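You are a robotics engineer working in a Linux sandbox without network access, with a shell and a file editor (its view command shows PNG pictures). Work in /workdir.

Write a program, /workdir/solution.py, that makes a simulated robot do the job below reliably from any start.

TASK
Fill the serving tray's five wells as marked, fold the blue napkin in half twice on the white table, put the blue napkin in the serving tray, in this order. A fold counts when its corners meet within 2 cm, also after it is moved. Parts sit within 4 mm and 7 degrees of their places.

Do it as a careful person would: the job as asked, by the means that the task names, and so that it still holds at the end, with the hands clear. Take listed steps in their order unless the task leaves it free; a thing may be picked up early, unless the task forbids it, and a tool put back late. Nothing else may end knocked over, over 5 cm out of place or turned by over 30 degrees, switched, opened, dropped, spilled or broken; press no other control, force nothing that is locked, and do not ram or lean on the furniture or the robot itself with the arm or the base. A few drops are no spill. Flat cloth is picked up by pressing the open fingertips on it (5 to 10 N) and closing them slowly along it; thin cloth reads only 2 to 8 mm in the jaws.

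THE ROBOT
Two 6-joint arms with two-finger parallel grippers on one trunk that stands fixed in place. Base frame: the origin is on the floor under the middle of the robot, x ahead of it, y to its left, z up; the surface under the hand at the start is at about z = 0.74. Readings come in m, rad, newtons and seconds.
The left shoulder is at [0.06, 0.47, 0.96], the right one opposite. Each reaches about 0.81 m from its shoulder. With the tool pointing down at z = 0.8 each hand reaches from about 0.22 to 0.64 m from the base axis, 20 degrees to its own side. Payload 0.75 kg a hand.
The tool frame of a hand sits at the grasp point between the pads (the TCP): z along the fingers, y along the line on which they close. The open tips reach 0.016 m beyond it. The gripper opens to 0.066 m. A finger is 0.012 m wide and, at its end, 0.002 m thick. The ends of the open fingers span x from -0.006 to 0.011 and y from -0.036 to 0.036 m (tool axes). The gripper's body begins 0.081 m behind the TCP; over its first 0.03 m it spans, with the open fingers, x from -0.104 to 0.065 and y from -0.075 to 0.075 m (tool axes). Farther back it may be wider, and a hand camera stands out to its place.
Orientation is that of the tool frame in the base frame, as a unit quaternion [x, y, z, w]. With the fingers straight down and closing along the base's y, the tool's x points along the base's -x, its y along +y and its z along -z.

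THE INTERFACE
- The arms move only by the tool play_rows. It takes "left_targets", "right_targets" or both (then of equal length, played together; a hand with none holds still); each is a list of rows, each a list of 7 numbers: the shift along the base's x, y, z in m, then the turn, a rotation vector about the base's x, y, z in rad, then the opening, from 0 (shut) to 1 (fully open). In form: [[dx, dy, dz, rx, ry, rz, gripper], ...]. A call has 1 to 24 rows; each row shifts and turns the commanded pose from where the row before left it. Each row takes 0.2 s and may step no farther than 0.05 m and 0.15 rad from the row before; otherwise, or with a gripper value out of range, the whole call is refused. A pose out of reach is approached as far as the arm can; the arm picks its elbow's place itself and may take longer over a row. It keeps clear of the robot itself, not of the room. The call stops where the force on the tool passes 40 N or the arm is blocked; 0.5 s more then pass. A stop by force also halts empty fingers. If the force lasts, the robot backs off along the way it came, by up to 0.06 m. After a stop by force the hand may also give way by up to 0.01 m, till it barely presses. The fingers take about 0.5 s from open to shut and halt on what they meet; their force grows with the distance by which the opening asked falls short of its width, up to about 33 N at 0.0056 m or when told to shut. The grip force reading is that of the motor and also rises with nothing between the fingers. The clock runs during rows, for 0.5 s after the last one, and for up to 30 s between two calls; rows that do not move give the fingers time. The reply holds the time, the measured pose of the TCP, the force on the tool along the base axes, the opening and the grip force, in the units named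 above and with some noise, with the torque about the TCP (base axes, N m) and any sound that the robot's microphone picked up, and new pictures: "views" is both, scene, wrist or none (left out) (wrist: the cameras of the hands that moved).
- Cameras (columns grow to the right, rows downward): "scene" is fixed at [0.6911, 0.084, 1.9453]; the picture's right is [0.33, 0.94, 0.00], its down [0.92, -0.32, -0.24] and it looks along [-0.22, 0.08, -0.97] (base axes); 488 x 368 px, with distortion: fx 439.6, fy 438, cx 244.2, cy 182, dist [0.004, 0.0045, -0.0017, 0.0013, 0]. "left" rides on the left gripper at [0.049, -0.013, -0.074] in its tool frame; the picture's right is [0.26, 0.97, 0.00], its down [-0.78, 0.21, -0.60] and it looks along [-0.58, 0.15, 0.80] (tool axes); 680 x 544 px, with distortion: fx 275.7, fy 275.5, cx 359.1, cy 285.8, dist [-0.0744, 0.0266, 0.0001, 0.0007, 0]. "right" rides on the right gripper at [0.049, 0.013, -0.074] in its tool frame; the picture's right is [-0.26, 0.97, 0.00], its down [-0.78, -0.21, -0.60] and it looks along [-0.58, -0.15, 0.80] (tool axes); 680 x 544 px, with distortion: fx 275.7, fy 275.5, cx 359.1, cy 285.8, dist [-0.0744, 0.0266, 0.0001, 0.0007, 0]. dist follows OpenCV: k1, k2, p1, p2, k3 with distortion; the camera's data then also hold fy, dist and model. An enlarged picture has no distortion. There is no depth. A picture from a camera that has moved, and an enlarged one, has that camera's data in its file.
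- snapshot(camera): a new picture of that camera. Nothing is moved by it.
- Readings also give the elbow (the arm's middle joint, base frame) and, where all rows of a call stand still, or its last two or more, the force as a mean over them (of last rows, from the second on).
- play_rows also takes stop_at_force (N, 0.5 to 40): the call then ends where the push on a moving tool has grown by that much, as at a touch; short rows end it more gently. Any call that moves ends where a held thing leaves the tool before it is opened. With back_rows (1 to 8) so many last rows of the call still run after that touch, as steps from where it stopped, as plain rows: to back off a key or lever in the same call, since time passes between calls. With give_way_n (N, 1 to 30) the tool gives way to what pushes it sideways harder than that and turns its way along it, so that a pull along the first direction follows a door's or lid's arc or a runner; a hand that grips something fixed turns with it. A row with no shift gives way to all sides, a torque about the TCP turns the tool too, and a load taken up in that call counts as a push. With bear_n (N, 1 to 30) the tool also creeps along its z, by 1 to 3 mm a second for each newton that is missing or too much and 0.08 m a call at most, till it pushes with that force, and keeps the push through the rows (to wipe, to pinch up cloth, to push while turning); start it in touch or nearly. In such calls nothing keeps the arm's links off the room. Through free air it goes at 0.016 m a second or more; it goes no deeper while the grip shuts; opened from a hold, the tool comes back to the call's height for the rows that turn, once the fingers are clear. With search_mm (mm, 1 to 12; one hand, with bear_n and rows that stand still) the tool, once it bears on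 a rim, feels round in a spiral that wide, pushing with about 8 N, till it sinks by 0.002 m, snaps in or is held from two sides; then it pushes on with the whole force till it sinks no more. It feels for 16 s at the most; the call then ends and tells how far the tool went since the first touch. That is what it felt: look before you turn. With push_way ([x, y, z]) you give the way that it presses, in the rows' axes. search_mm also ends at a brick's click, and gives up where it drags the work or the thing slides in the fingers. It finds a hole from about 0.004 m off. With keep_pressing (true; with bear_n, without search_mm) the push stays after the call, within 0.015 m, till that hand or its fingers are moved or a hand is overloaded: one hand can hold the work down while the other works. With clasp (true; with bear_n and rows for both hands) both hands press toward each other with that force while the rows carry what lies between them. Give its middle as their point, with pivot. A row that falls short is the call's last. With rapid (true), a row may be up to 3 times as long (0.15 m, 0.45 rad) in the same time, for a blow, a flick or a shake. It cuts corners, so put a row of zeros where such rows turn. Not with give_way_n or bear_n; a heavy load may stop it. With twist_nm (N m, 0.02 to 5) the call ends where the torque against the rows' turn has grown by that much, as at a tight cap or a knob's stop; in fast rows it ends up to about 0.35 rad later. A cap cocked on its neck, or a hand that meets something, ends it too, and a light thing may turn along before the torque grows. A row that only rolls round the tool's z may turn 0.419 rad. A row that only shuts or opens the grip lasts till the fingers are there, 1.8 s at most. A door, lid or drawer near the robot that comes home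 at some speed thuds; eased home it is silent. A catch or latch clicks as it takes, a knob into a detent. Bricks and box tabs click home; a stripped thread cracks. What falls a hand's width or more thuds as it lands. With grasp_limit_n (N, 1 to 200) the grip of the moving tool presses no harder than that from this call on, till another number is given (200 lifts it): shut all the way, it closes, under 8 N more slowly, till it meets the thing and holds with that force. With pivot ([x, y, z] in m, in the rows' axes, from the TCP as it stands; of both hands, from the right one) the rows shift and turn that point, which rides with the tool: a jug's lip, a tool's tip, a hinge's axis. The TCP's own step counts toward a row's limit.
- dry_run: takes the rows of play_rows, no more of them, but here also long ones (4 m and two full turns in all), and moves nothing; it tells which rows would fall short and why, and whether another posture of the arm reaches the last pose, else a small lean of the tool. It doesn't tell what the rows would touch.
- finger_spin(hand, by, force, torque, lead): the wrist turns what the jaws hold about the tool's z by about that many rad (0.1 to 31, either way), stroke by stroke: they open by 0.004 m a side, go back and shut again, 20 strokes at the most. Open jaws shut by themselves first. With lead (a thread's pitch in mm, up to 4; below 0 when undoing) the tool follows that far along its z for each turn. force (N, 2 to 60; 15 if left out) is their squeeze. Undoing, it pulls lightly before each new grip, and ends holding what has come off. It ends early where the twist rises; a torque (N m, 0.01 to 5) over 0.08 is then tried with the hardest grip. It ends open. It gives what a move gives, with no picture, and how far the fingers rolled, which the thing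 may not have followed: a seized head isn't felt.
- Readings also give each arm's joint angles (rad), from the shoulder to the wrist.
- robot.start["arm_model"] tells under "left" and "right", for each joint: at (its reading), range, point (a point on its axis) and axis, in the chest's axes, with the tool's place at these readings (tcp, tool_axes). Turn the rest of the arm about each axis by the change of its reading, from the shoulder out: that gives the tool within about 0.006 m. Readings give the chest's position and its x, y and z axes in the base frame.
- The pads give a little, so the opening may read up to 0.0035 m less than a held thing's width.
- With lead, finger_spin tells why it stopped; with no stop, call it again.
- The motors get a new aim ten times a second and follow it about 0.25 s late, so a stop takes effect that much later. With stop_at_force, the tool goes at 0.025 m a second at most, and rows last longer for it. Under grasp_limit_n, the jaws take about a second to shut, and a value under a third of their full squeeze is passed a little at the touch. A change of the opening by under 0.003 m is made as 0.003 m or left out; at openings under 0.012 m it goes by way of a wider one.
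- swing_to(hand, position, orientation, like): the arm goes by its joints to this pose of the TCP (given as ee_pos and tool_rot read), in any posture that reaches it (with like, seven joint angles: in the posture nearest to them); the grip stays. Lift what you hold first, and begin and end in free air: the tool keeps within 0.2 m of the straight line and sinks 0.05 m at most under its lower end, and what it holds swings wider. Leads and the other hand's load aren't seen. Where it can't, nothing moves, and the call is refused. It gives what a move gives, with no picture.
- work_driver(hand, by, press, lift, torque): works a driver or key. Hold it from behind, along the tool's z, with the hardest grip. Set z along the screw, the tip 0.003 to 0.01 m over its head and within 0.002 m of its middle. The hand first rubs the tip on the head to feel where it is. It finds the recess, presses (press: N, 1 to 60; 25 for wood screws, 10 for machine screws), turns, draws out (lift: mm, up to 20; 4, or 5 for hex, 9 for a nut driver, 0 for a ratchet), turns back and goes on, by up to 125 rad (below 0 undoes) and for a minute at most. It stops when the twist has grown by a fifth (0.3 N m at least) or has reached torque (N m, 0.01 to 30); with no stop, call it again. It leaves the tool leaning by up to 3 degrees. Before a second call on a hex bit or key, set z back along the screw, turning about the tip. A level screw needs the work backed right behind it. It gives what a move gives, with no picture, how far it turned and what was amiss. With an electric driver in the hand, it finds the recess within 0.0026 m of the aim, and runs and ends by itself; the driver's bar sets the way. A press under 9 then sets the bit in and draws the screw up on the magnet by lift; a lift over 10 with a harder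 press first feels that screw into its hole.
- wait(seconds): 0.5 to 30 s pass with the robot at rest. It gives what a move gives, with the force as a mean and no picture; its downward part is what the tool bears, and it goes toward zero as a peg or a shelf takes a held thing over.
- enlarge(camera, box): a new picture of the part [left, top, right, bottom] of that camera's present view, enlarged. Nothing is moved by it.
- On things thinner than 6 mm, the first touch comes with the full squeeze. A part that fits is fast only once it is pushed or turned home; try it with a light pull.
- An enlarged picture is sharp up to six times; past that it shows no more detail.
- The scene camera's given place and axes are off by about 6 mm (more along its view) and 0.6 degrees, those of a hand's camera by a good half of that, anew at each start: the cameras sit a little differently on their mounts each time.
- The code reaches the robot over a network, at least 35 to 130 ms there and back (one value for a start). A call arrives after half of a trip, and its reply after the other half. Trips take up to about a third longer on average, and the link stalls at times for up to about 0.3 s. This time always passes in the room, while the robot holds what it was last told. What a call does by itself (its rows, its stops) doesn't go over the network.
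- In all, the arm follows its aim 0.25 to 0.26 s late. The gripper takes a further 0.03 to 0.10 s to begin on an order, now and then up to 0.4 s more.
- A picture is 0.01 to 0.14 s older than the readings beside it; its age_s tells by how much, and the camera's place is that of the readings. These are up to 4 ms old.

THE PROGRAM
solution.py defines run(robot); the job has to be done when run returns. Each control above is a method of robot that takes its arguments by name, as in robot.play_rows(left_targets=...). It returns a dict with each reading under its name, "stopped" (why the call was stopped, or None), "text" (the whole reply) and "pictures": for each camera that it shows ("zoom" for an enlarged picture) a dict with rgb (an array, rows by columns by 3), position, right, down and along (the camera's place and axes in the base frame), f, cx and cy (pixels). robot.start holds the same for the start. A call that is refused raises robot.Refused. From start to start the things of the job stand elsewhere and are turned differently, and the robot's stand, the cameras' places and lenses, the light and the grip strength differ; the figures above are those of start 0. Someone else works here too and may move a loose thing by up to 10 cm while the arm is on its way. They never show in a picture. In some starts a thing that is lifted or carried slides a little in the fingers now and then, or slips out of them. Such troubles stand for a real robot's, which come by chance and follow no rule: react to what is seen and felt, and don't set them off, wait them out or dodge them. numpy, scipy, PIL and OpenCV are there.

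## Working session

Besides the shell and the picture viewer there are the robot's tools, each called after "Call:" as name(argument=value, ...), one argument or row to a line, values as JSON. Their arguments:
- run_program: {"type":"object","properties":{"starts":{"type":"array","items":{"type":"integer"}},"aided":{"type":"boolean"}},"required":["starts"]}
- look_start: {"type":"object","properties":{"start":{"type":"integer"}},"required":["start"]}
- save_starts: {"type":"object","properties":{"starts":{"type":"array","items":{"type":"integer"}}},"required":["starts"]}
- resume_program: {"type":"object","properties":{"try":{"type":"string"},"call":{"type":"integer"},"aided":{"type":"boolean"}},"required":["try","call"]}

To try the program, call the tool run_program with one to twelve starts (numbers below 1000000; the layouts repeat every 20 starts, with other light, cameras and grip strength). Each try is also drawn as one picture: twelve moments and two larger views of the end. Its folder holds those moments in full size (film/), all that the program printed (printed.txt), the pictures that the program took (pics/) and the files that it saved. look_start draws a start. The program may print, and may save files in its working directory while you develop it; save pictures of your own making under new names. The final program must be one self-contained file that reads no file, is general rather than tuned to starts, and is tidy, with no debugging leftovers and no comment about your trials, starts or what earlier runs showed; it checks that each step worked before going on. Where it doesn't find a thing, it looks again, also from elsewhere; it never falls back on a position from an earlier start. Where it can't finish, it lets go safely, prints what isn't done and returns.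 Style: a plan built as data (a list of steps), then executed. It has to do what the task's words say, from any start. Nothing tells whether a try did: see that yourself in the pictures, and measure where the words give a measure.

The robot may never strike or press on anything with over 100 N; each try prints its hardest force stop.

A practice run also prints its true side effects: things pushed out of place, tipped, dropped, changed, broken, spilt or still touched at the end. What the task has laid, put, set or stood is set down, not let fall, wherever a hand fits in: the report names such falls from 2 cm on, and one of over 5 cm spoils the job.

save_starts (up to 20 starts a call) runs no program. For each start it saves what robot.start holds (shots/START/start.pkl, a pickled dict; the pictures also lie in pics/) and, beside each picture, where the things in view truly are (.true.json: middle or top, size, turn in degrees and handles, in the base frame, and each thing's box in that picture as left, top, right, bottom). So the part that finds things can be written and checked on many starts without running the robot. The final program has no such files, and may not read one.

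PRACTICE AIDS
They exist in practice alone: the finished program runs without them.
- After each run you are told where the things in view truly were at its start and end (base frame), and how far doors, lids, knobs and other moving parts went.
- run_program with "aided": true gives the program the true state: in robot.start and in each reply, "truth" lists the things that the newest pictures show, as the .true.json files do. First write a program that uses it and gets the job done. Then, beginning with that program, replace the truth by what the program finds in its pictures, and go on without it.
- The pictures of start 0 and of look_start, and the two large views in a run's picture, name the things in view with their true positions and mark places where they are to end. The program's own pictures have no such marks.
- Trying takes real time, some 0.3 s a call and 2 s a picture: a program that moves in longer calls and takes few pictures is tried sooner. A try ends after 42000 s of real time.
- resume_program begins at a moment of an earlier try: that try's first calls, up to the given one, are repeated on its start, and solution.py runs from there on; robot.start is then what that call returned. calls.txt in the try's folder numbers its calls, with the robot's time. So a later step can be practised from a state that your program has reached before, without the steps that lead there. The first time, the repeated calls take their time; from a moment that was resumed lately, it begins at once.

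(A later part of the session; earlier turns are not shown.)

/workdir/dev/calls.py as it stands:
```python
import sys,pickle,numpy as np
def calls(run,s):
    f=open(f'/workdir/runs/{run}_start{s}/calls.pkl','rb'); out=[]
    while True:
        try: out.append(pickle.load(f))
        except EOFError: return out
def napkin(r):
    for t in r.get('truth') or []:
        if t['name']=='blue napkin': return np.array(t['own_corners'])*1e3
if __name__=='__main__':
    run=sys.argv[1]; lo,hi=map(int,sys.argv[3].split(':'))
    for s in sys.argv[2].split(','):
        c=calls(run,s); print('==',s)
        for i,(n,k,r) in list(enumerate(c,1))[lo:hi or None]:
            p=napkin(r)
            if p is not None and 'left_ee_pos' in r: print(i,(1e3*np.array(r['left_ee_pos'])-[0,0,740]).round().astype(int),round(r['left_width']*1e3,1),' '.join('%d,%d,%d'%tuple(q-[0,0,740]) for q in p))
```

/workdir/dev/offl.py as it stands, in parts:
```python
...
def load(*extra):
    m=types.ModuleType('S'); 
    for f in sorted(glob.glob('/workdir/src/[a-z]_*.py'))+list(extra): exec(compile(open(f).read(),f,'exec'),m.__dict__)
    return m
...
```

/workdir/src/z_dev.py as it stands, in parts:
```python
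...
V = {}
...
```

```bash
cd /workdir && cat src/f_fold.py
```

```text
# ---------------------------------------------------------------- taking hold of cloth

# A pinch: the tool's pose and opening as the fingertips meet the table, and its pose at each width while they shut.
Pinch = namedtuple("Pinch", "tool opening at")
X, Y = np.eye(3)[:2]
THINNEST_HOLD = 0.0009


def astride(arm, point, yaw, opening, spare=0.012):
    """A pinch in which both fingers gather the cloth toward the point between them."""
    tool = tip_at(point, pointing_down(yaw))
    tool = arm.leaning(tool, tool[:3, 1], spare)
    return Pinch(tool, opening, lambda width: tool)


def nip(anchor, outward, opening, axes, tilt, lag):
    """A pinch in which one finger stays on the cloth at the anchor and the other one sweeps the border up against it.

    The hand tilts, so that the sweeping finger keeps to the bare table.
    """
    tilted = turn(np.cross(UP, outward) * tilt)

    def at(width):
        sweeper = on_table(anchor) + outward * (width - lag * min(1, (opening - width) / 0.018)) + UP * 0.006 * abs(axes[2, 0])
        return tip_at(sweeper - tilted @ outward * width / 2, tilted @ axes[:3, :3])

    return Pinch(at(opening), opening, at)


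def backed_off(arm, tool):
    return arm.leaning(raised(tool @ pose(-0.05 * UP), 0.045), tool[:3, 1], 0.006)


def lift_off(body, arms):
    body.move({arm: [raised(arm.tool, 0.025), backed_off(arm, arm.tool)] for arm in arms}, step=0.025)


def press(body, edges, pinches, force, hover, tries=1, **options):
    """Presses the open fingertips on the cloth; False if the hand cameras do not find its edges where they were.

    With more than one try, a hand that lands off its place or with one finger higher is set down anew.
    """
    body.travel({arm: [cruising(arm, arm.tool), backed_off(arm, each.tool)] for arm, each in pinches.items()},
                {arm: each.opening for arm, each in pinches.items()}, views="wrist")
    goals = {}
    for arm, each in pinches.items():
        if arm.take_bearings(body.hand_view(arm), lambda eye: edges, 0.002 * (hover > 0.02)) is None:
            return False
        out = level(arm.bearing(each.tool[:3, 3]))
        give = np.r_[-(0.0004 + 0.00045 * force) * out, 0.009 * np.cross(UP, out)]
        goals[arm] = raised(nudged(each.tool, give, apply(each.tool, TIP)), hover)
    for left_over in range(tries)[::-1]:
        body.travel(goals)
        body.play({arm: [arm.reading_for(goal)] * (6 + int(hover / 0.003)) for arm, goal in goals.items()},
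                  bear_n=force, push_way=DOWN, views="wrist", **options)
        for arm, goal in list(goals.items()):
            tool = pinches[arm].tool
            error = np.r_[(apply(arm.tool, TIP) - apply(tool, TIP)) * [1, 1, 0], gap(tool, arm.tool)[3:]]
            note("pressed", arm.name, 1e3 * (apply(arm.tool, TIP) - apply(tool, TIP)), np.degrees(error[3:]))
            goals[arm] = nudged(goal, -0.8 * error, apply(goal, TIP))
            if abs(error[:3] @ tool[:3, 1]) < 0.002 and abs(error[3:] @ np.cross(UP, tool[:3, 1])) < 0.0095:
                del goals[arm]
        if not goals or not left_over:
            return True
        lift_off(body, goals)


def drag(body, edges, holds, shift, force):
    """Presses the open fingertips on the cloth and draws it along by the shift, or till it is taut."""
    if press(body, edges, holds, force, 0.012):
        body.play({arm: straight(arm.aim, pose(arm.aim[:3, 3] + shift, arm.aim), 0.006) for arm in holds}, bear_n=force, push_way=DOWN)
        for arm, each in holds.items(): note("dragged", arm.name, 1e3 * (apply(arm.tool, TIP) - apply(each.tool, TIP)))
        lift_off(body, holds)


def pinch(body, edges, pinches, force, hover, tries=1):
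    """Shuts the pressed fingertips along the cloth; False, with the cloth let go again, if one has caught nothing."""
    def sweep(shares):
        widths = {arm: np.r_[np.linspace(each.opening, 0.013, 11), np.zeros(4)][shares] for arm, each in pinches.items()}
        ways = {arm: [nudged(arm.aim, gap(each.at(arm.opening), each.at(width))) for width in widths[arm]] for arm, each in pinches.items()}
        body.play(ways, widths, bear_n=force, push_way=DOWN, views="wrist")

    if not press(body, edges, pinches, force, hover, tries):
        return False
    sweep(np.arange(1, 15))
    for arm, each in pinches.items(): note("closed", arm.name, 1e3 * (apply(arm.tool, TIP) - apply(each.at(0), TIP)), np.degrees(gap(each.at(0), arm.tool)[3:]), "WIDTH", round(1e3 * arm.width, 1))
    nap("closed")
    missed = [arm for arm in pinches if arm.width < THINNEST_HOLD]
    if missed:
        lift_off(body, missed)
        pinches = {arm: each for arm, each in pinches.items() if arm not in missed}
        if pinches:
            sweep(np.arange(10, -1, -1))
            lift_off(body, pinches)
    return not missed


def check_hold(arms):
    if min(arm.width for arm in arms) < THINNEST_HOLD:
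        raise Trouble("the napkin has slipped out of the fingers")


def let_go(body, arm, outward, opening, way_off=((0, 0.03), (0, 0.08))):
    """Opens the hand so that the finger on the cloth's side stays and the held tail can fall outward.

    Then the hand leaves by these steps outward and up.
    """
    apart = arm.tool[:3, 1] * np.sign(arm.tool[:3, 1] @ outward)
    widths = np.linspace(0.014, opening, 4)
    tools = [pose(arm.tool[:3, 3] + apart * width / 2, arm.tool) for width in widths]
    body.play({arm: [arm.reading_for(tool) for tool in tools]}, {arm: widths}, views="wrist")
    nap("opened")
    body.move({arm: [arm.leaning(pose(out * outward + height * UP) @ tools[-1], spare=0.004) for out, height in way_off]}, step=0.015, views="wrist")


# ---------------------------------------------------------------- the first fold

CREASE_X, HANGING = 0.364, 0.1575
SCOOP_WAYS = np.radians([-42, -50, -86])
SCOOP_LEAN, SCOOP_OPENING, SCOOP_HEIGHT, HOLD_LEAN = np.radians(57), 0.055, 0.005, np.radians(47)


def scooping(tip, way, lean, opening):
    """The tool with one finger under the other and the lower one's tip at this point, leant along the heading way."""
    tilt = turn(np.cross(level(way), UP) * lean)
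    return tip_at(tip + tilt @ level(way) * opening / 2, tilt @ pointing_down(way - np.pi / 2))


def lower_tip(arm):
    return apply(arm.tool, TIP - Y * arm.width / 2)


def draw_clear(body, tray, cloth):
    """Draws the open napkin to the right if it lies too near the tray for the left hand; True if it lay clear."""
    arm, (frame, _) = body.right, cloth.box()
    side = cloth.border(frame[:3, 3], frame[:3, 1])
    hand = apply(astride(body.left, side - 0.024 * frame[:3, 1], heading(-frame[:3, 1]), 0.05).tool, hand_points(0.05))
    for way in np.arange(0, 0.12, 0.01):
        if min(tray.clearance(points - way * Y) for points in (hand, cloth.outline)) > 0.018 + 0.015 * (way > 0):
            break
    note("draw clear", way)
    hold = astride(arm, cloth.border(frame[:3, 3], -frame[:3, 1]) + 0.035 * frame[:3, 1], heading(frame[:3, 1]), 0.062)
    if way:
        drag(body, cloth.edges, {arm: hold}, -(way + 0.008) * Y, 4)
    return not way


def smooth(body, cloth):
    """Draws the open napkin's near half toward the robot, so that a ridge in its middle flattens out."""
    frame, _ = cloth.box()
    points = {arm: apply(frame, [-0.08, -0.13 * arm.hand, 0]) for arm in body.arms.values()}
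    drag(body, cloth.edges, {arm: astride(arm, point, arm.bearing(point), 0.05) for arm, point in points.items()}, -0.045 * frame[:3, 0], 4)


def take_sides(body, tray, weave):
    """Pinches the open napkin at the middles of its left and right side; returns the two pinches."""
    left, right, ridged = body.left, body.right, False
    for attempt in range(8):
        park(body, body.arms.values(), attempt % 2)
        try:
            cloth = see_napkin(body, 0.0015)
            if ridged:
                ridged = False
                smooth(body, cloth)
                continue
            if attempt < 3 and not draw_clear(body, tray, cloth):
                continue
            weave.learn(cloth); map_truth(weave)
        except Trouble:
            continue
        points = {left: weave.at(0, HALF_SIDE - 0.024), right: weave.at(0, 0.018 - HALF_SIDE)}
        line = points[left] - points[right]
        pinches = {arm: astride(arm, point, heading(line * arm.hand), 0.047) for arm, point in points.items()}
        if pinch(body, cloth.edges, pinches, 4, 0.01, 4):
            return pinches
        ridged = True
    raise Trouble("the open napkin is not found or not caught")


def crease_end(arm, tray):
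    """How far to the left the folded napkin can be held, with room for the hand to lie low along its end."""
    def hand(ahead, way, lean=SCOOP_LEAN, opening=SCOOP_OPENING):
        tool = scooping(np.array([CREASE_X + ahead, 0.17 * ahead, TABLE_Z + 0.004]), way, lean, opening)
        return apply(tool, np.r_[hand_points(opening), arm.wrist + grid(*[[-0.04, 0, 0.04]] * 3)])

    points = np.concatenate([hand(0, SCOOP_WAYS[0]), hand(0.04, SCOOP_WAYS[1]), hand(0.085, SCOOP_WAYS[1]),
                             *[hand(0.13, way) for way in np.linspace(*SCOOP_WAYS[1:], 4)], hand(0.13, SCOOP_WAYS[2], HOLD_LEAN, 0)])
    return next((y for y in np.arange(0.045, -0.04, -0.005) if tray.clearance(points + y * Y) > 0.016), -0.04)


def fold_once(body, tray, weave):
    """Hangs the napkin by the middles of its sides and lays it down doubled, with the crease toward the robot.

    The left hand turns its wrist over on the way, and stays with its lower finger under the crease's end.
    """
    left, right = body.left, body.right
    spots = {arm: each.tool for arm, each in take_sides(body, tray, weave).items()}
    origin = flat(apply(spots[left], TIP), heading(apply(spots[left], TIP) - apply(spots[right], TIP)) - np.pi / 2)
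    left_y = crease_end(left, tray); note("left_y", left_y)

    def hands(frame):
        return {arm: arm.leaning(frame @ inverse(origin) @ spot, spare=0.012) for arm, spot in spots.items()}

    def above(ahead, height, roll=0.0):
        return pose([CREASE_X + ahead, left_y, TABLE_Z + height] + left.shift * [1, 1, 0], turn(-Y * roll))

    body.travel({arm: raised(arm.tool, 0.04) for arm in spots}, step=0.02)
    run = 1.18 * HANGING + 0.03
    top, start = pose(origin[:3, 3] - 0.02 * X + UP * (HANGING + 0.024), origin), above(run, HANGING + 0.024, 0.13)
    poses = [hands(frame) for frame in [between(origin, top, 0.5), top] + [between(top, start, k / 4) for k in range(1, 5)]]
    body.move({arm: [each[arm] for each in poses] for arm in spots}, step=0.025, rest=2, views="wrist")
    nap("hanging")
    check_hold(spots)
    frames = [start]
    for frame in (above(run / 2 + 0.015, HANGING / 2 + 0.02, 0.2), above(0.03, 0.018, 0.26), above(0, 0.009, 0.26)):
        frames += straight(frames[-1], frame, 0.018)
    poses = [hands(frame) for frame in frames]
    tips = np.array([apply(each[left], TIP) for each in poses])
    last = left.reading_for(scooping(tips[-1], SCOOP_WAYS[0], np.radians(44), 0), -1)
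    tips += np.linspace(apply(left.aim, TIP) - tips[0], apply(last, TIP) - tips[-1], len(tips))
    wrist = left.angles_for(last, -1)[3:]
    way = left.wrist_way(left.angles_for(left.aim), [wrist[0], 0.2, wrist[2]], [tips[0]] * 10)
    body.play({left: way + way[-1:]})
    over = left.wrist_way(left.angles_for(way[-1], 1), [wrist[0], -0.2, wrist[2]], [tips[0]] * 2)[-1]
    body.swing(left, over, -1)
    way = left.wrist_way(left.angles_for(over, -1), wrist, tips[1:])
    body.play({left: way + way[-1:], right: [right.reading_for(each[right]) for each in poses[1:]]}, views="wrist")
    nap("laid")
    check_hold(spots)
    if left.angles[4] > 0:
        raise Trouble("the left wrist did not stay turned over")
    body.move({right: raised(right.tool, 0.003)}, {right: 0.02}, rest=1)
    away = [hands(above(*place))[right] for place in ((-0.022, 0.02, 0.13), (-0.03, 0.05), (-0.02, 0.1))]
    body.move({right: away}, step=0.025)
    strip = see_strip(body, weave)
    spread("fold1", weave.frame)
    sides = apply(inverse(weave.frame), [strip.border(weave.at(0.06, y), way * weave.frame[:3, 0]) for y in (-0.14, 0.1) for way in (-1, 1)])
    note("sides", ints(sides[:, 0]))
    if np.ptp(sides[:, 0]) > HALF_SIDE + 0.035:
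        raise Trouble("the corners of the first fold do not meet")


def see_strip(body, weave):
    """Looks at the napkin folded once, with the right hand out of the way, and finds the frame of its upper layer."""
    for place in (0, 1):
        park(body, [body.right], place)
        try:
            strip = see_napkin(body, 0.0035)
            frame, sides = strip.box()
            weave.follow(strip, frame @ pose([sides[0] / 2 - HALF_SIDE - 0.004, 0, 0]), lambda threads: threads[:, 0] > 0.05)
            return strip
        except Trouble:
            if place:
                raise


def flat_edges(strip, weave, left_end):
    """The edges of the upper layer's squares where it lies flat, up to this far to the left."""
    local = apply(inverse(weave.frame), strip.edges.points)
    return strip.edges[(local[:, 0] > 0.04) & (local[:, 1] < left_end)]


# ---------------------------------------------------------------- the second fold

OPEN_TAIL = 0.036


def take_open_corner(body, tray, weave):
    """Slides the left hand's lower finger along under the strip's end and shuts on both layers near the open corner.

    The right hand holds the strip down meanwhile.
    """
    arm, opening = body.left, SCOOP_OPENING
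    for attempt in range(3):
        strip = see_strip(body, weave)
        pin = astride(body.right, weave.at(0.1, -0.03), heading(weave.frame[:3, 1]), 0.06)
        if press(body, flat_edges(strip, weave, 0.13), {body.right: pin}, 3, 0.012, keep_pressing=True):
            break
    frame = weave.frame
    first, (plough, last) = SCOOP_WAYS[0], SCOOP_WAYS[1:] + heading(frame[:3, 0])
    start = lower_tip(arm)
    low = on_table(start) + UP * SCOOP_HEIGHT + 0.006 * level(first)
    goal = weave.at(HALF_SIDE - 0.042, HALF_SIDE - 0.023) + UP * SCOOP_HEIGHT
    state("pinned", arm, low, frame)
    shares = np.linspace(0.2, 1, 5)
    tools = [scooping(start + (low - start) * share, first, np.radians(44 + 13 * share ** 2), opening * share) for share in shares]
    body.play({arm: [arm.reading_for(tool) for tool in tools + tools[-1:]]}, {arm: [0.0, *np.maximum(opening * shares, 0.013)]}, views="wrist")
    state("open", arm, low, frame)
    arm.correct()
    turned = low + 0.3 * (goal - low) + 0.35 * frame[:3, 1] * ((goal - low) @ frame[:3, 1])
    tools = [scooping(low + share * (turned - low), first + share * (plough - first), SCOOP_LEAN, opening) for share in shares]
    body.glide(arm, tools + [scooping(tip, plough, SCOOP_LEAN, opening) for tip in ((turned + goal) / 2, goal)], 0.008, views="wrist")
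    state("slid", arm, goal, frame)
    body.glide(arm, [scooping(goal, way, SCOOP_LEAN, opening) for way in np.linspace(plough, last, 8)[1:]], 0.01, views="wrist")
    state("round", arm, goal, frame)
    widths, shares = [*np.linspace(opening, 0.013, 5)[1:], 0.0, 0.0, 0.0], [0.3, 0.55, 0.8, 1, 1, 1, 1]
    tools = [scooping(goal + UP * share * (0.011 - SCOOP_HEIGHT), last, SCOOP_LEAN + share * (HOLD_LEAN - SCOOP_LEAN), width)
             for share, width in zip(shares, widths)]
    body.play({arm: [arm.reading_for(tool) for tool in tools]}, {arm: widths}, views="wrist")
    state("shut", arm, goal, frame)
    lift_off(body, [body.right])
    check_hold([arm])


def take_closed_corner(body, weave):
    """Nips the crease's left end with the right hand; returns where the nipped place lay, and how far from the end."""
    arm = body.right
    for depth in V["depths"]:
        strip = see_strip(body, weave)
        across, along = weave.frame[:3, 0], weave.frame[:3, 1]
        anchor = strip.border(weave.at(0, HALF_SIDE - 0.045), -across) + V["across"] * across + (0.045 - depth) * along
        state("seen", body.left, weave.at(HALF_SIDE, HALF_SIDE), weave.frame)
        outward = level(heading(along) + np.radians(V["ryaw"]))
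        hold = nip(anchor, outward, depth + 0.023, pointing_down(heading(outward) - np.pi / 2, np.radians(V["rlean"])), V["rtilt"], V["rlag"])
        if pinch(body, flat_edges(strip, weave, 0.12), {arm: hold}, V["rforce"], 0.016):
            hands(body)
            body.move({arm: tip_at(anchor + 0.004 * across + 0.04 * UP, hold.tool)}, step=0.015, rest=1, views="wrist")
            note("test lift", round(1e3 * arm.width, 1))
            if arm.width > THINNEST_HOLD + 0.0003:
                return anchor, depth
            body.move({arm: tip_at(anchor + 0.01 * UP, hold.tool)}, step=0.015)
            let_go(body, arm, outward, 0.04)
    raise Trouble("the napkin's closed corner is not caught")


def fold_again(body, tray, weave):
    """Lifts the strip's left end by both corners, draws the strip along, and lays that end over on the other one."""
    left, right = body.left, body.right
    see_strip(body, weave)
    held = (weave.at(HALF_SIDE, HALF_SIDE) - apply(left.tool, TIP)) @ weave.frame[:3, :3]; note("held", ints(held))
    anchor, depth = take_closed_corner(body, weave)
    tips = {right: anchor, left: on_table(apply(left.tool, TIP))}
    across = weave.frame[:3, 0]
    origin = flat(tips[left], heading(across))
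    holds = {arm: inverse(origin) @ tip_at(tip + (arm is right) * 0.002 * across, arm.tool) for arm, tip in tips.items()}

    def carry(frames, step, lead=0.0, **options):
        """Takes both holds through the frames, the right one ahead by the lead."""
        body.travel({arm: [arm.leaning(frame @ pose(-lead * (arm is right) * Y) @ hold, spare=0.004) for frame in frames]
                     for arm, hold in holds.items()}, step=step, **options)
        hands(body)
        check_hold(holds)

    def laid(back, height):
        return flat(weave.at(HALF_SIDE, -HALF_SIDE), heading(weave.frame[:3, 0])) @ pose([-held[0] - 0.004, OPEN_TAIL + back, height])

    carry([origin @ pose([0, 0, 0.05])], 0.02, views="wrist")
    top = pose([origin[0, 3], 0.14 + left.shift[1], TABLE_Z + 0.19])
    carry([origin @ pose([0, 0.01, 0.11]), top], 0.025, views="wrist")
    drawn = see_napkin(body, 0.0035)
    end = drawn.outline[drawn.outline[:, 1] < drawn.outline[:, 1].min() + 0.06]
    guess = flat([end[:, 0].max() - HALF_SIDE - 0.003, end[:, 1].min() + HALF_SIDE + 0.005], 0.0)
    weave.follow(drawn, guess, lambda threads: (threads[:, 0] > 0.05) & (threads[:, 1] < -0.06))
    state("drawn", left, weave.at(HALF_SIDE, -HALF_SIDE), weave.frame)
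    holds[right][:2, 3] += [V["rx"], depth - OPEN_TAIL + V["rtail"] - apply(inverse(origin), anchor)[1]]
    carry([laid(height - 0.018, height) for height in (0.156, 0.07)], 0.02, V["lead"], views="wrist")
    state("half", left, weave.at(HALF_SIDE, -HALF_SIDE), weave.frame)
    carry([laid(0.004, 0.022), laid(0, 0.014)], 0.012, views="both")
    state("laid", left, weave.at(HALF_SIDE, -HALF_SIDE), weave.frame)
    let_go(body, right, -weave.frame[:3, 1], 0.044)
    park(body, [right])
    let_go(body, left, -weave.frame[:3, 1], 0.046, ((0.012, 0.01), (0.03, 0.016), (0.045, 0.03), (0.045, 0.08)))
    spread("left off", weave.frame)
    body.move({left: left.leaning(top @ holds[left], spare=0.004)})
    body.swing(left, left.reading_for(pose([0.36, 0.25, 1.0], pointing_down(-1.6)), 1), 1)
    under = weave.at(np.array([0, HALF_SIDE]), -HALF_SIDE)
    see_square(body, weave, 0.0)
    misses = weave.at(np.array([0, -HALF_SIDE]), HALF_SIDE) - under
    say("FOLD2 misses closed, open", ints(misses[:, :2]))
    if np.linalg.norm(misses, axis=1).max() > 0.035:
        raise Trouble("the corners of the second fold do not meet")


def see_square(body, weave, floor):
    """Looks at the napkin folded twice, with the hands out of the way, and finds the frame of its upper layer."""
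    for place in (0, 1):
        park(body, body.arms.values(), place)
        try:
            square = see_napkin(body, floor + 0.007)
            frame, sides = square.box()
            guess = frame @ pose([sides[0] / 2 - HALF_SIDE - 0.005, HALF_SIDE + 0.005 - sides[1] / 2, 0], turn(np.pi * UP))
            weave.follow(square, guess, lambda threads: (threads[:, 0] < -0.05) & (threads[:, 1] > 0.05))
            return square
        except Trouble as t:
            note("see_square", t)
            if place:
                raise
```

```bash
cd /workdir && cat src/g_carry.py src/z_dev.py dev/e22.py dev/build.sh dev/job.py
```

```text
# ---------------------------------------------------------------- laying the napkin in the tray

SPINE_HOLD, TOWED_LENGTH = 0.04, 0.135


def towing(start, end):
    """Frames for a hand that tows a flat thing from lying behind the frame start to lying behind the frame end."""
    tails = [apply(start, -TOWED_LENGTH * Y), apply(end, -(TOWED_LENGTH + 0.06) * Y)]
    length = np.linalg.norm(tails[1] - tails[0])
    curve = CubicHermiteSpline([0, length], tails, [start[:3, 1], end[:3, 1]])
    frames = [flat(curve(way), heading(curve(way, 1)) - np.pi / 2) @ pose(TOWED_LENGTH * Y) for way in np.arange(0.006, length, 0.012)]
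    return frames + straight(frames[-1], end, 0.012)


def towing_heights(tray, frames):
    """How high the napkin's leading edge has to be at each frame to pass over the rim and the parts."""
    ways = np.r_[0, np.cumsum(np.linalg.norm(np.diff([frame[:3, 3] for frame in frames], axis=0), axis=1))]
    needs = np.full(len(frames), 0.062)
    for index, frame in enumerate(frames):
        for part in tray.tops:
            aside, ahead, height = apply(inverse(frame), tray.top(part)[:3, 3])
            if abs(aside) < 0.095 + part.radius and abs(ahead) < 0.025 + part.radius:
                needs[index] = max(needs[index], height + 0.04)
    heights = (needs - 0.7 * abs(ways - ways[:, None])).max(1)
    return np.minimum(heights, np.minimum(0.035 + 1.2 * ways, FLOOR_TOP + 0.012 + 0.9 * (ways[-1] - ways)))


def bay_frame(tray):
    """The frame of the napkin's place in the tray, with y along the side of the tray that runs to the left."""
    middle, yaw = apply(tray.frame, BAY_MIDDLE), heading(tray.frame[:3, 0])
    frame = flat(middle, wrap(4 * yaw) / 4)
    if tray.frame[:3, 1] @ frame[:3, 1] < -0.7:
        return flat(middle + 0.035 * tray.frame[:3, 0], wrap(4 * yaw) / 4)
    return frame


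def lay_in_tray(body, tray, weave):
    """Nips the folded napkin by its spine, lifts that over the rim and tows the rest after it into the tray."""
    arm = body.left
    for attempt in range(3):
        tray.survey(body)
        square = see_square(body, weave, 0.0); spread("before carry", weave.frame)
        frame, sides = square.box(); note("stack", ints(frame[:2, 3]), ints(sides), np.degrees(heading(frame[:3, 0])))
        ahead = -weave.frame[:3, 1]
        anchor = square.border(frame[:3, 3], ahead, 0.03) - (V["spine"] + 0.005 * attempt) * ahead
        hold = nip(anchor, ahead, min(FULL_OPENING, V["spine"] + 0.018 + 0.003 * attempt), astride(arm, anchor, heading(ahead) - np.pi / 2, 0).tool, V["tilt"], V["lag"])
        if pinch(body, square.edges[(square.edges.points - anchor) @ ahead < -0.01], {arm: hold}, 4, 0.022):
            break
    else:
        raise Trouble("the folded napkin is not caught")
    start = flat(apply(arm.tool, TIP), heading(ahead) - np.pi / 2)
    frames = towing(start, bay_frame(tray) @ pose(Y * ((anchor - frame[:3, 3]) @ ahead + V["more"])))
    tools = [arm.leaning(tip_at(apply(each, UP * height), each @ pose(axes=pointing_down(0))), spare=0.008)
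             for each, height in zip(frames, towing_heights(tray, frames))]
    note("room", round(1e3 * min(tray.clearance(apply(tool, hand_points(0))) for tool in tools[:-3])), ints(towing_heights(tray, frames)))
    tools = [raised(arm.tool, 0.02)] + tools
    for way in np.array_split(np.arange(len(tools)), 4):
        body.travel({arm: [tools[index] for index in way]}, step=0.02, views="both"); spread("towing")
        check_hold([arm])
    let_go(body, arm, frames[-1][:3, 1], 0.04)


def check_tray(body, tray, weave):
    """Looks whether the parts are still in their wells and the napkin lies flat within the rim."""
    tray.survey(body)
    square = see_square(body, weave, FLOOR_TOP); spread("END", weave.frame)
    local = apply(inverse(tray.frame), square.outline) - BAY_MIDDLE
    say("FINAL seated", len(tray.seated), "margins", ints(BAY_HALF + local.min(0)[:2]), ints(BAY_HALF - local.max(0)[:2]), "sides", ints(square.box()[1]))
    if len(tray.seated) < len(PARTS):
        raise Trouble("a part has left its well")
    if (abs(local[:, :2]) - BAY_HALF).max() > 0.015:
        raise Trouble("the napkin lies over the tray's rim")


# ---------------------------------------------------------------- the plan

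Step = namedtuple("Step", "what action things")


def make_plan():
    weave = Weave()
    return [Step("find the tray and its parts", get_bearings, ()),
            *[Step(f"stand the {part.name} in its well", fill_well, (part,)) for part in PARTS],
            Step("fold the napkin in half", fold_once, (weave,)),
            Step("take the folded napkin's open corner", take_open_corner, (weave,)),
            Step("fold the napkin in half again", fold_again, (weave,)),
            Step("lay the napkin in the tray", lay_in_tray, (weave,)),
            Step("check the filled tray", check_tray, (weave,))]


def stand_down(body):
    """Sets down what the hands hold, lets go, and takes them away."""
    holders = {arm: 0.0 for arm in body.arms.values() if arm.opening == 0 and arm.width > THINNEST_HOLD}
    for _ in range(3 if holders else 0):
        body.grip(holders, rows=24, bear_n=2, push_way=DOWN)
    for arm in holders:
        body.grip({arm: min(FULL_OPENING, arm.width + 0.02)}, rows=4)
        body.move({arm: raised(arm.tool, 0.1)}, step=0.02)


def run(robot):
    body, tray, plan = Body(robot), Tray(), make_plan()
    for index, step in enumerate(plan):
        try:
            step.action(body, tray, *step.things)
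        except (Trouble, robot.Refused) as trouble:
            print(f"Stopped: {trouble}.\nNot done: {'; '.join(each.what for each in plan[index:])}.")
            with suppress(Trouble, robot.Refused):
                stand_down(body)
            return
        print(f"Done: {step.what}.")


# ---- development aids
import time, os, pickle
np.set_printoptions(precision=1, suppress=True, linewidth=200)
T0 = time.time()
CALLS = [0]
TRUTH = {}
LOG = open("log.txt", "w") if "runs" in os.getcwd() else None
def say(*a): print(*a, file=LOG, flush=True)
def note(*a): say("   ", *a)
def trace(body, reply, plans):
    odd = [l for l in reply["text"].split("\n") if not l.startswith(("left_", "right_", "chest", "t:")) and "joints allow" not in l]
    o = f'[{CALLS[0]}] t={reply["t"]:.1f} ({time.time()-T0:.0f})'
    for arm in plans: o += f' | {arm.name[0]} {1e3*arm.tool[:3,3]} e{1e3*gap(arm.aim,arm.reading)[:3]} F{arm.force.round()} w{1e3*arm.width:.1f}'
    say(o, *odd, reply["stopped"] or "")
class Spy:
    def __init__(s, robot):
        s._r = robot; s.start = robot.start; s.Refused = robot.Refused; s.log = [("start", {}, robot.start)]; s._see(robot.start)
    def _see(s, r):
        seen = set()
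        for t in r.get("truth") or []:
            if t["name"] not in seen: TRUTH[t["name"]] = t; seen.add(t["name"])
    def __getattr__(s, name):
        def call(**k):
            r = getattr(s._r, name)(**k); CALLS[0] += 1; s._see(r)
            if LOG: pickle.dump((name, k, {a: b for a, b in r.items() if a != "pictures"}), open("calls.pkl", "ab"))
            return r
        return call
def nap(tag=""):
    t = TRUTH.get("blue napkin")
    if t is None: return
    c = np.array(t["own_corners"]); d = lambda i, j: round(1e3 * np.linalg.norm(c[i] - c[j]))
    say("    NAPKIN", tag, (1e3 * c).round().astype(int).tolist(), t["top_z"], t["lies_open"], "d03 d12 d01 d23 d02 d13", d(0, 3), d(1, 2), d(0, 1), d(2, 3), d(0, 2), d(1, 3)); return c
def start_number():
    import re
    return int(re.search(r"start(\d+)", os.getcwd()).group(1))
V = {}
SEEN = [np.eye(3)[:2]]
def corners(): return np.array(TRUTH["blue napkin"]["own_corners"])
def seen_corners():
    c = corners(); return np.c_[np.c_[c[:, :2], np.ones(4)] @ SEEN[0].T, c[:, 2]]
def similar(a, b):
    a, b = a @ [1, 1j], b @ [1, 1j]; k = np.vdot(a - a.mean(), b - b.mean()) / np.vdot(a - a.mean(), a - a.mean()); t = b.mean() - k * a.mean()
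    return np.array([[k.real, -k.imag, t.real], [k.imag, k.real, t.imag]])
def map_truth(weave):
    if not TRUTH: return
    seen = weave.at(HALF_SIDE * np.array([-1, -1, 1, 1]), HALF_SIDE * np.array([1, -1, -1, 1]))[:, :2]
    SEEN[0] = similar(corners()[:, :2], seen)
    note("truth map residual", 1e3 * (seen_corners()[:, :2] - seen).ravel())
def ints(x): return np.round(1e3 * np.asarray(x)).astype(int).tolist()
def state(tag, arm, goal, frame):
    if not TRUTH: return
    axes = frame[:3, :3].T
    say("AT", tag, "tip off", ints(axes @ (lower_tip(arm) - goal)), "corners from goal", ints((seen_corners() - on_table(goal)) @ axes.T), "top", TRUTH["blue napkin"]["top_z"], "w", round(1e3 * arm.width, 1))
def spread(tag, frame=np.eye(4)):
    if not TRUTH: return
    c = seen_corners(); w = np.linalg.norm(c[:, None] - c, axis=2).max()
    say("SPREAD", tag, round(1e3 * w), ints((c - on_table(c[1:3].mean(0))) @ frame[:3, :3]), "at", ints(c[1:3].mean(0)[:2]), "top", TRUTH["blue napkin"]["top_z"], TRUTH["blue napkin"]["lies_open"])
def hands(body):
    B = np.r_[HAND_BOXES, [[[-0.027, -0.06, -0.068], [0.027, 0.06, -0.04]]]]; P = np.concatenate([grid(*np.linspace(lo, hi, 5).T) for lo, hi in B]); a, b = body.left.tool, body.right.tool
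    note("hands", round(1e3 * min(box_distance(apply(inverse(a) @ b, P), B), box_distance(apply(inverse(b) @ a, P), B))), ints(apply(b, TIP) - apply(a, TIP)), np.degrees(body.left.angles[3:]).round(), np.degrees(body.right.angles[3:]).round())
def run(robot):
    try: trial(robot)
    except Trouble as t: say("TROUBLE", t)
    except Exception:
        import traceback; say("CRASH", traceback.format_exc())
        if LOG is None: raise
class Keeper(pickle.Pickler):
    def persistent_id(s, o):
        if isinstance(o, Spy): return "robot"
        if isinstance(o, Part): return "part:" + o.name
        if isinstance(o, type) and globals().get(o.__name__) is o and o.__module__ == Part.__module__: return "class:" + o.__name__
def checkpoint(path, index, body, tray, weave):
    body.overview._blurred = {}
    with open(path, "wb") as f: Keeper(f).dump((index, body, tray, weave, SEEN[0], CALLS[0], dict(TRUTH)))
def restore(path, spy):
    class Loader(pickle.Unpickler):
        def persistent_load(s, p):
            return spy if p == "robot" else next(x for x in PARTS if x.name == p[5:]) if p.startswith("part:") else globals()[p[6:]]
    index, body, tray, weave, SEEN[0], CALLS[0], truth = Loader(open(path, "rb")).load()
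    TRUTH.update(truth)
    return index, body, tray, weave
def drive(robot, variant, skip=lambda step: False):
    """The whole plan, or a queued job (dev/jobs/START_*.json: run, call, V, do) from a checkpoint."""
    import glob, json
    s = start_number(); spy = Spy(robot); plan = make_plan(); first = 0; job = None
    V.update(json.load(open("/workdir/dev/V.json")))
    if robot.start["t"] > 0:
        for f in sorted(glob.glob(f"/workdir/dev/jobs/{s}_*.json")):
            try: os.rename(f, f + ".taken"); job = json.load(open(f + ".taken")); break
            except OSError: pass
        first, body, tray, weave = restore(f"/workdir/runs/{job['run']}_start{s}/ck_{job['call']}.pkl", spy)
        plan = [step._replace(things=(weave,)) if step.things and isinstance(step.things[0], Weave) else step for step in plan]
        V.update(job["V"]); say("JOB", job)
        if job.get("do"): return globals()[job["do"]](body, tray, weave)
    else:
        if LOG: pickle.dump(robot.start, open("start.pkl", "wb"))
        body, tray, weave = Body(spy), Tray(), plan[-1].things[0]; V.update(variant(s))
    say("VARIANT", V)
    for index, step in list(enumerate(plan))[first:(job or {}).get("until")]:
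        if not job and skip(step): continue
        say("STEP", step.what, CALLS[0])
        if LOG and not job: checkpoint(f"ck_{CALLS[0]}.pkl", index, body, tray, weave)
        try: step.action(body, tray, *step.things)
        except Trouble as t:
            if step.action is not fill_well: raise
            say("TROUBLE", t)
    say("DONE")
def nip_trial(body, tray, weave):
    V["depths"] = V["depths"][:V.get("tries", 1)]
    try: take_closed_corner(body, weave); print("CAUGHT", round(1e3 * body.right.width, 1))
    except Trouble as t: print("MISSED", t)
def trial(robot): drive(robot, lambda s: {})
#!/bin/bash
cd /workdir; cat src/[a-y]_*.py src/z_dev.py "$@" > solution.py; python3 -m py_compile solution.py && python3 -c "
import runpy; m=runpy.run_path('solution.py'); assert 'run' in m and 'trial' in m; print('built')"
"""queues jobs: job.py RUN STEP_INDEX 'starts' do 'V json' ['V json' ...]; prints try and call for each"""
import sys, json, glob, os, time
run, step, starts, do = sys.argv[1:5]; os.makedirs('/workdir/dev/jobs', exist_ok=True)
for s in starts.split(','):
    cks = sorted(int(f.split('ck_')[1][:-4]) for f in glob.glob(f'/workdir/runs/{run}_start{s}/ck_*'))
    call = cks[int(step)]
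    for v in sys.argv[5:]:
        job = {"run": run, "call": call, "V": json.loads(v)}
        if do.isdigit(): job["until"] = int(do)
        elif do != '-': job["do"] = do
        json.dump(job, open(f'/workdir/dev/jobs/{s}_{time.time():.4f}.json', 'w')); time.sleep(0.001)
    print(f'{run}_start{s}', call, 'x', len(sys.argv[5:]))
```

```bash
cd /workdir && rm -f dev/jobs/* && python3 - <<'E'
import json
v=json.load(open('dev/V.json')); v['across']=0.025; json.dump(v,open('dev/V.json','w'))
E
cat dev/replay.py; cat dev/t38.py; cat dev/pic2.py; ls runs | tail -30 | tr '\n' ' '; ls runs/039_start43 | head -30
```

```text
"""replays a try offline with its own solution.py and writes checkpoints; usage replay.py RUN STARTS"""
import sys, os, json, glob, pickle, types; sys.path.insert(0,'/workdir/dev')
import numpy as np, cv2
from calls import calls
def picture(f):
    j=json.load(open(f[:-4]+'.json')); j={k:np.array(v) if isinstance(v,list) else v for k,v in j.items()}; j['rgb']=cv2.imread(f)[...,::-1].copy(); return j
class Over(BaseException): pass
class Recorded:
    class Refused(Exception): pass
    def __init__(s,run,n):
        s.d=f'/workdir/runs/{run}_start{n}'; s.c=calls(run,n); s.i=0; s.worst=0
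        s.start=pickle.load(open(s.d+'/start.pkl' if os.path.exists(s.d+'/start.pkl') else f'/workdir/shots/{n}/start.pkl','rb'))
        ids=sorted({int(os.path.basename(x).split('_')[0]) for x in glob.glob(s.d+'/pics/*.png')})[1:]
        s.ids=dict(zip([i for i,(a,k,r) in enumerate(s.c,1) if a in('snapshot','enlarge') or k.get('views') not in (None,'none')],ids))
        s.start['pictures']={k:picture(f'{s.d}/pics/000_{k}.png') for k in ('scene','left','right')}
    def __getattr__(s,name):
        def call(**k):
            if s.i>=len(s.c): raise Over
            n,k0,r=s.c[s.i]; s.i+=1
            if n!=name or any(np.shape(k.get(a))!=np.shape(k0[a]) for a in k0): print('DIVERGED at',s.i,n,name); raise Over
            s.worst=max([s.worst]+[abs(np.array(k[a])-k0[a]).max() for a in k if a.endswith('targets')])
            return {**r,'pictures':{os.path.basename(f)[4:-4]:picture(f) for f in glob.glob(f'{s.d}/pics/{s.ids.get(s.i,999):03d}_*.png')}}
        return call
def module(path):
    m=types.ModuleType('S'); exec(compile(open(path).read(),path,'exec'),m.__dict__); return m
if __name__=='__main__':
    run=sys.argv[1]
    for n in map(int,sys.argv[2].split(',')):
        r=Recorded(run,n); S=module(r.d+'/solution.py'); exec(open('/workdir/dev/ck.py').read(),S.__dict__); S.start_number=lambda:n
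        for t in r.c[1][2].get('truth',[]): S.TRUTH.setdefault(t['name'],t)
        def say(*a):
            if a and a[0]=='STEP':
                f=sys._getframe(1).f_locals; plan=S.PLAN
                S.checkpoint(f'{r.d}/ck_{S.CALLS[0]}.pkl',[p.what for p in plan].index(a[1]),f['body'],f['tray'],plan[-1].things[0])
        S.PLAN=S.make_plan(); S.make_plan=lambda:S.PLAN; S.say=say
        try: S.trial(r)
        except (Over,S.Trouble) as e: print(repr(e))
        print(n,'calls',r.i,'of',len(r.c),'worst',r.worst,sorted(int(f.split('ck_')[1][:-4]) for f in glob.glob(r.d+'/ck_*')),flush=True)
import sys,re,glob; sys.path.insert(0,'/workdir/dev')
from calls import calls
import numpy as np
WX={'glass':-0.11246,'dip':-0.04316,'butter':0.02012,'salt':0.07341,'pepper':0.12135}
run=sys.argv[1]; only=sys.argv[2] if len(sys.argv)>2 else 'fail'
for d in sorted(glob.glob(f'/workdir/runs/{run}_start*'),key=lambda x:int(x.split('start')[-1])):
    s=int(d.split('start')[-1]); c=calls(run,s); call=0; rows=[]
    for l in open(d+'/log.txt'):
        m=re.match(r'\[(\d+)\].*?e(\[.*?\]) F(\[.*?\])',l)
        if m: call=int(m.group(1)); e,F=m.group(2),m.group(3)
        if 'grips' in l:
            if rows and only=='all': print(s,name,'OK ',' | '.join(rows[-3:]))
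            rows=[]; g=l.strip()
        m=re.match(r'\s*foot (\w+) (\w+) (\[.*\])',l)
        if m:
            name=[k for k in WX if k in l][0]
            tr=c[call-1][2].get('truth') or []
            p=[t for t in tr if name in t['name']]
            rows.append(f"{m.group(3)}" + (f" z{round(1e3*(p[0]['foot_top_z'][0]-0.772))} t{p[0]['tilt']}" if p else ' ?')); 
        if 'NOT SEATED' in l:
            print(s,call,l.strip()[11:50],'|',re.search(r'lean \S+',g).group(0),' | '.join(rows[-3:]),'e',e,'F',F); rows=[]
"""usage: pic2.py COLS WIDTH run:starts:kind:call,call ... (pictures by my call number, nearest at or after)"""
import sys, glob, os, cv2, numpy as np; sys.path.insert(0,'/workdir/dev')
from tile import tile
from calls import calls
def files(run,s,kind):
    d=f'/workdir/runs/{run}_start{s}/pics/'
    ids=sorted({int(os.path.basename(x).split('_')[0]) for x in glob.glob(d+'*.png')})[1:]
    withpics=[i for i,(n,k,r) in enumerate(calls(run,s),1) if n in('snapshot','enlarge') or k.get('views') not in (None,'none')]
    if len(ids)!=len(withpics): print('count mismatch',len(ids),len(withpics))
    return {c:f for c,i in zip(withpics,ids) for f in [f'{d}{i:03d}_{kind}.png'] if os.path.exists(f)}
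if __name__=='__main__':
    ims=[]
    for a in sys.argv[3:]:
        run,starts,kind,idx=a.split(':')
        for s in starts.split(','):
            fs=files(run,s,kind)
            for i in map(int,idx.split(',')):
                c=min(x for x in fs if x>=i) if i>=0 else sorted(fs)[i]
                im=cv2.LUT(cv2.imread(fs[c]),((np.arange(256)/255)**0.8*255).astype('uint8')); cv2.putText(im,f's{s} {c} {kind}',(4,24),0,0.8*im.shape[1]/680,(0,255,255),2,cv2.LINE_AA); ims.append(im)
    tile(ims,'/workdir/dev/t.png',int(sys.argv[1]),int(sys.argv[2]))
037_start4 037_start6 037_start7 037_start9 038_start0 038_start1 038_start10 038_start14 038_start17 038_start18 038_start19 038_start3 038_start4 038_start6 038_start7 038_start9 039_start40 039_start41 039_start43 039_start44 039_start46 039_start47 039_start49 039_start50 039_start54 039_start57 039_start58 039_start59 041_start57 042_start54 calls.pkl
calls.txt
ck_0.pkl
ck_18.pkl
ck_188.pkl
ck_263.pkl
ck_280.pkl
ck_291.pkl
ck_31.pkl
ck_318.pkl
ck_334.pkl
ck_47.pkl
ck_5.pkl
film
film.png
log.txt
pics
printed.txt
solution.py
```

```bash
cd /workdir && grep -n "STEP\|NOT SEATED\|grips\|in hand\|TROUBLE\|foot" runs/039_start43/log.txt | cut -c1-200 | sed -n 1,140p
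```

```text
2:STEP find the tray and its parts 0
20:STEP stand the butter pot in its well 5
21:    grips butter pot 3.48 lean 38.0 1.0 [ 14.2 106.3] room 18 10
35:    in hand 0.64 0.87 [ -0.7   0.7   0.5 -37.4 -33.2   0.5]
36:    foot butter pot [ 0.3  0.  15.3]
39:    in hand 0.87 0.87 [ 0.   0.   0.   4.7  4.2 -0.1]
40:    foot butter pot [-0.6  0.5  9.9]
43:    in hand 0.87 0.87 [ 0.   0.   0.   4.6  4.2 -0.1]
44:    foot butter pot [-0.4  1.   6.1]
47:    in hand 0.87 0.87 [ 0.   0.   0.   4.6  4.2 -0.2]
48:    foot butter pot [-0.3 -0.9  3.9]
51:    in hand 0.87 0.87 [ 0.   0.   0.   4.6  4.2 -0.1]
52:    foot butter pot [0.2 0.5 2.2]
55:    in hand 0.87 0.87 [ 0.   0.   0.   4.5  4.3 -0.2]
56:    foot butter pot [ 1.2 -0.9 -3.5]
62:STEP stand the dip pot in its well 18
63:    grips dip pot 3.1 lean 22.0 1.0 [124.6 134.6] room 21 12
77:    in hand 0.68 0.73 [  0.    0.    0.9 -12.4 -17.2   0.4]
78:    foot dip pot [-4.5  5.5 14.1]
82:    in hand 0.67 0.73 [ 0.1 -0.1  0.8 -0.7 -1.   0. ]
83:    foot dip pot [ 1.1 -0.2 11.3]
86:    in hand 0.67 0.72 [ 0.1 -0.1  0.8 -5.2 -7.   0. ]
87:    foot dip pot [1.9 0.4 8.4]
90:    in hand 0.66 0.71 [  0.1  -0.1   0.9  -8.2 -11.    0.2]
91:    foot dip pot [-0.7  0.1  3.8]
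94:    in hand 0.66 0.72 [  0.1  -0.1   0.9  -8.1 -11.1   0.2]
95:    foot dip pot [ 0.4 -0.3 -6.2]
101:STEP stand the salt shaker in its well 31
102:    grips salt shaker 4.03 lean 38.0 -1.0 [115.   53.2] room 16 7
117:    in hand 0.7 0.73 [-0.4 -0.4  0.   0.   0.   0. ]
118:    foot salt shaker [-1.5 -0.5 12.5]
121:    in hand 0.7 0.74 [-0.1 -0.4  0.   0.   0.   0. ]
122:    foot salt shaker [ 2.3 -0.8 14. ]
125:    in hand 0.71 0.73 [-0.2 -0.5  0.   0.   0.   0. ]
126:    foot salt shaker [ 0.2 -0.2  8.4]
129:    in hand 0.51 0.54 [3.  1.9 0.  0.  0.  0. ]
130:    foot salt shaker [-1.  -0.2 -5.8]
150:STEP stand the pepper shaker in its well 47
151:    grips pepper shaker 4.7 lean 43.0 -1.0 [119.5  61.7] room 12 5
166:    in hand 0.63 0.74 [1.3 0.5 0.  0.  0.  0. ]
167:    foot pepper shaker [ 1.3  0.6 17.3]
170:    in hand 0.61 0.77 [0.9 0.9 0.  0.  0.  0. ]
171:    NOT SEATED the pepper shaker or the tray has moved
203:    grips pepper shaker 5.96 lean 38.0 -1.0 [-125.2  -54.1] room 26 5
217:    in hand 0.51 0.66 [ 2.  -1.7  0.   0.   0.   0. ]
218:    NOT SEATED the pepper shaker or the tray has moved
250:    grips pepper shaker 6.07 lean 43.0 -1.0 [122.6  45.7] room 20 4
265:    in hand 0.54 0.66 [2.  0.4 0.  0.  0.  0. ]
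266:    foot pepper shaker [ 2.4  1.1 17.5]
269:    in hand 0.6 0.66 [1.7 0.4 0.  0.  0.  0. ]
270:    foot pepper shaker [-0.6  0.3  9.7]
273:    in hand 0.55 0.71 [-4.4 -1.9  0.   0.   0.   0. ]
274:    NOT SEATED the pepper shaker or the tray has moved
306:    grips pepper shaker 6.32 lean 38.0 -1.0 [-118.1  -54.1] room 26 5
321:    in hand 0.51 0.69 [ 1.7 -1.5  0.   0.   0.   0. ]
322:    NOT SEATED the pepper shaker or the tray has moved
354:    grips pepper shaker 6.46 lean 43.0 -1.0 [122.6  45.6] room 14 4
368:    in hand 0.6 0.7 [2.6 0.6 0.  0.  0.  0. ]
369:    foot pepper shaker [ 2.7  2.1 19. ]
372:    in hand 0.56 0.72 [1.9 0.6 0.  0.  0.  0. ]
373:    NOT SEATED the pepper shaker or the tray has moved
405:    grips pepper shaker 6.84 lean 38.0 -1.0 [-139.   -54.1] room 26 5
421:    in hand 0.57 0.75 [ 1.9 -1.7  0.   0.   0.   0. ]
422:    NOT SEATED the pepper shaker or the tray has moved
454:    grips pepper shaker 6.95 lean 33.0 -1.0 [118.4  28.9] room 10 5
469:    in hand 0.54 0.61 [-4.1 -0.4  0.   0.   0.   0. ]
470:    foot pepper shaker [ 0.9  4.4 20.3]
473:    in hand 0.49 0.56 [-1.7 -0.4  0.   0.   0.   0. ]
474:    foot pepper shaker [ 0.4 -0.2  9.6]
477:    in hand 0.5 0.57 [-1.5 -0.4  0.   0.   0.   0. ]
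478:    foot pepper shaker [ 0.8 -0.6  8.7]
481:    in hand 0.44 0.55 [-3.3 -1.1  0.   0.   0.   0. ]
482:    foot pepper shaker [-0.4  0.9  2.4]
485:    in hand 0.47 0.65 [-7.2 -1.3  0.   0.   0.   0. ]
486:    NOT SEATED the pepper shaker or the tray has moved
494:TROUBLE the pepper shaker is not in its well
495:STEP stand the juice glass in its well 188
496:    grips juice glass 2.16 lean 16.0 1.0 [128.8 146.5] room 53 17
510:    in hand 0.63 0.63 [  0.1  -0.1  -0.2  -9.4 -21.8  -0.1]
511:    foot juice glass [-0.7  2.8 19.9]
514:    in hand 0.64 0.65 [ 0.   0.  -0.1  2.9  6.9  0. ]
515:    foot juice glass [ 0.5  1.6 11.6]
518:    in hand 0.65 0.65 [ 0.   0.  -0.1  2.9  6.9 -0.1]
519:    foot juice glass [ 0.1 -1.   6.1]
522:    in hand 0.65 0.66 [ 0.   0.  -0.1  2.9  6.9 -0. ]
523:    foot juice glass [-0.9  1.   2.6]
526:    in hand 0.66 0.66 [ 0.   0.  -0.1  2.9  6.9 -0.1]
527:    foot juice glass [-1.7 -0.3  2.5]
530:    in hand 0.67 0.67 [ 0.   0.  -0.1  2.9  6.9 -0.1]
531:    foot juice glass [-0.3 -0.7  1.3]
534:    in hand 0.65 0.66 [ 0.   0.  -0.1  2.9  6.9 -0. ]
535:    foot juice glass [ 1.8  0.5 -2.4]
538:    in hand 0.67 0.67 [-0.1  0.1 -0.1  0.   0.   0. ]
539:    foot juice glass [-2.4  0.3 -0.6]
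542:    in hand 0.65 0.66 [ 0.   0.  -0.2  3.4  8.1 -0.1]
543:    foot juice glass [0.9 0.1 4.5]
546:    in hand 0.65 0.66 [ 0.   0.  -0.1  4.4 10.4 -0.1]
547:    foot juice glass [ 0.7 -0.1  4.1]
550:    in hand 0.66 0.66 [ 0.   0.  -0.1  2.9  6.9 -0. ]
551:    foot juice glass [ 1.7  0.2 -0.3]
554:    in hand 0.67 0.67 [ 0.   0.  -0.2  4.4 10.4 -0.2]
555:    foot juice glass [-5.   0.4 -1.1]
558:    in hand 0.65 0.65 [ 0.   0.  -0.1  2.9  6.9 -0.1]
559:    foot juice glass [ 1.1 -0.2  6.3]
562:    in hand 0.66 0.66 [ 0.   0.  -0.1  2.9  6.9 -0. ]
563:    foot juice glass [1.4 1.  5.1]
566:    in hand 0.65 0.66 [ 0.   0.  -0.2  6.3 15.  -0.2]
567:    foot juice glass [-2.7  0.5  0.1]
570:    in hand 0.66 0.66 [ 0.   0.  -0.1  1.4  3.5 -0. ]
571:    foot juice glass [ 1.8 -0.6 -3.5]
591:    grips juice glass 1.93 lean 16.0 -1.0 [-2.7 -3.4] room 26 13
605:    in hand 0.43 0.52 [  1.7  -0.   -3.3  -0.  -55.    1.1]
606:    foot juice glass [-3.  -1.1 18.3]
609:    in hand 0.44 0.5 [   1.1    0.    -4.5    0.3 -173.7    3.3]
610:    foot juice glass [ 0.4 -0.6 11.8]
613:    in hand 0.4 0.51 [  1.8   0.   -2.9   0.1 -27.5   0.5]
614:    foot juice glass [ 3.5 -0.5 11.5]
617:    in hand 0.39 0.49 [  1.9   0.   -3.    0.  -17.5   0.3]
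618:    foot juice glass [ 4.6 -0.5 11.5]
621:    in hand 0.39 0.5 [  1.9  -0.   -3.   -0.  -13.7   0.2]
622:    foot juice glass [ 4.7 -0.5 11.5]
625:    in hand 0.37 0.51 [ 2.  -0.  -2.9  0.   0.   0. ]
626:    foot juice glass [ 5.4 -0.5 11.3]
629:    in hand 0.37 0.48 [  1.4  -0.   -3.3  -0.  -21.2   0.4]
630:    foot juice glass [ 8.1  0.3 10.8]
633:    in hand 0.39 0.52 [ 2.  -0.  -3.1  0.1 17.5 -0.3]
634:    foot juice glass [ 4.6 -0.1 10.2]
637:    in hand 0.41 0.51 [  1.8  -0.   -3.   -0.2 -17.5   0.3]
638:    foot juice glass [ 3.  -0.3  9.9]
641:    in hand 0.41 0.49 [  1.5  -0.   -3.   -0.6 -63.7   1. ]
642:    foot juice glass [ 1.8 -0.7  9.7]
645:    in hand 0.41 0.51 [ 2.1 -0.  -2.2 -0.1 -7.5  0.1]
646:    foot juice glass [ 3.5 -0.1  9.6]
649:    in hand 0.4 0.44 [   0.3   -0.    -4.    -1.9 -212.5    2.9]
650:    foot juice glass [7.3 0.9 5.7]
653:    in hand 0.38 0.47 [   1.    -0.     2.2   -1.3 -150.     2.8]
654:    foot juice glass [-2.4 -0.7  4.8]
657:    in hand 0.37 0.47 [ 2.4 -0.   3.7  0.5 60.  -1.1]
658:    foot juice glass [ 0.5 -0.8  1.2]
661:    in hand 0.35 0.45 [   0.3   -0.    -1.4   -1.7 -221.2    4. ]
```

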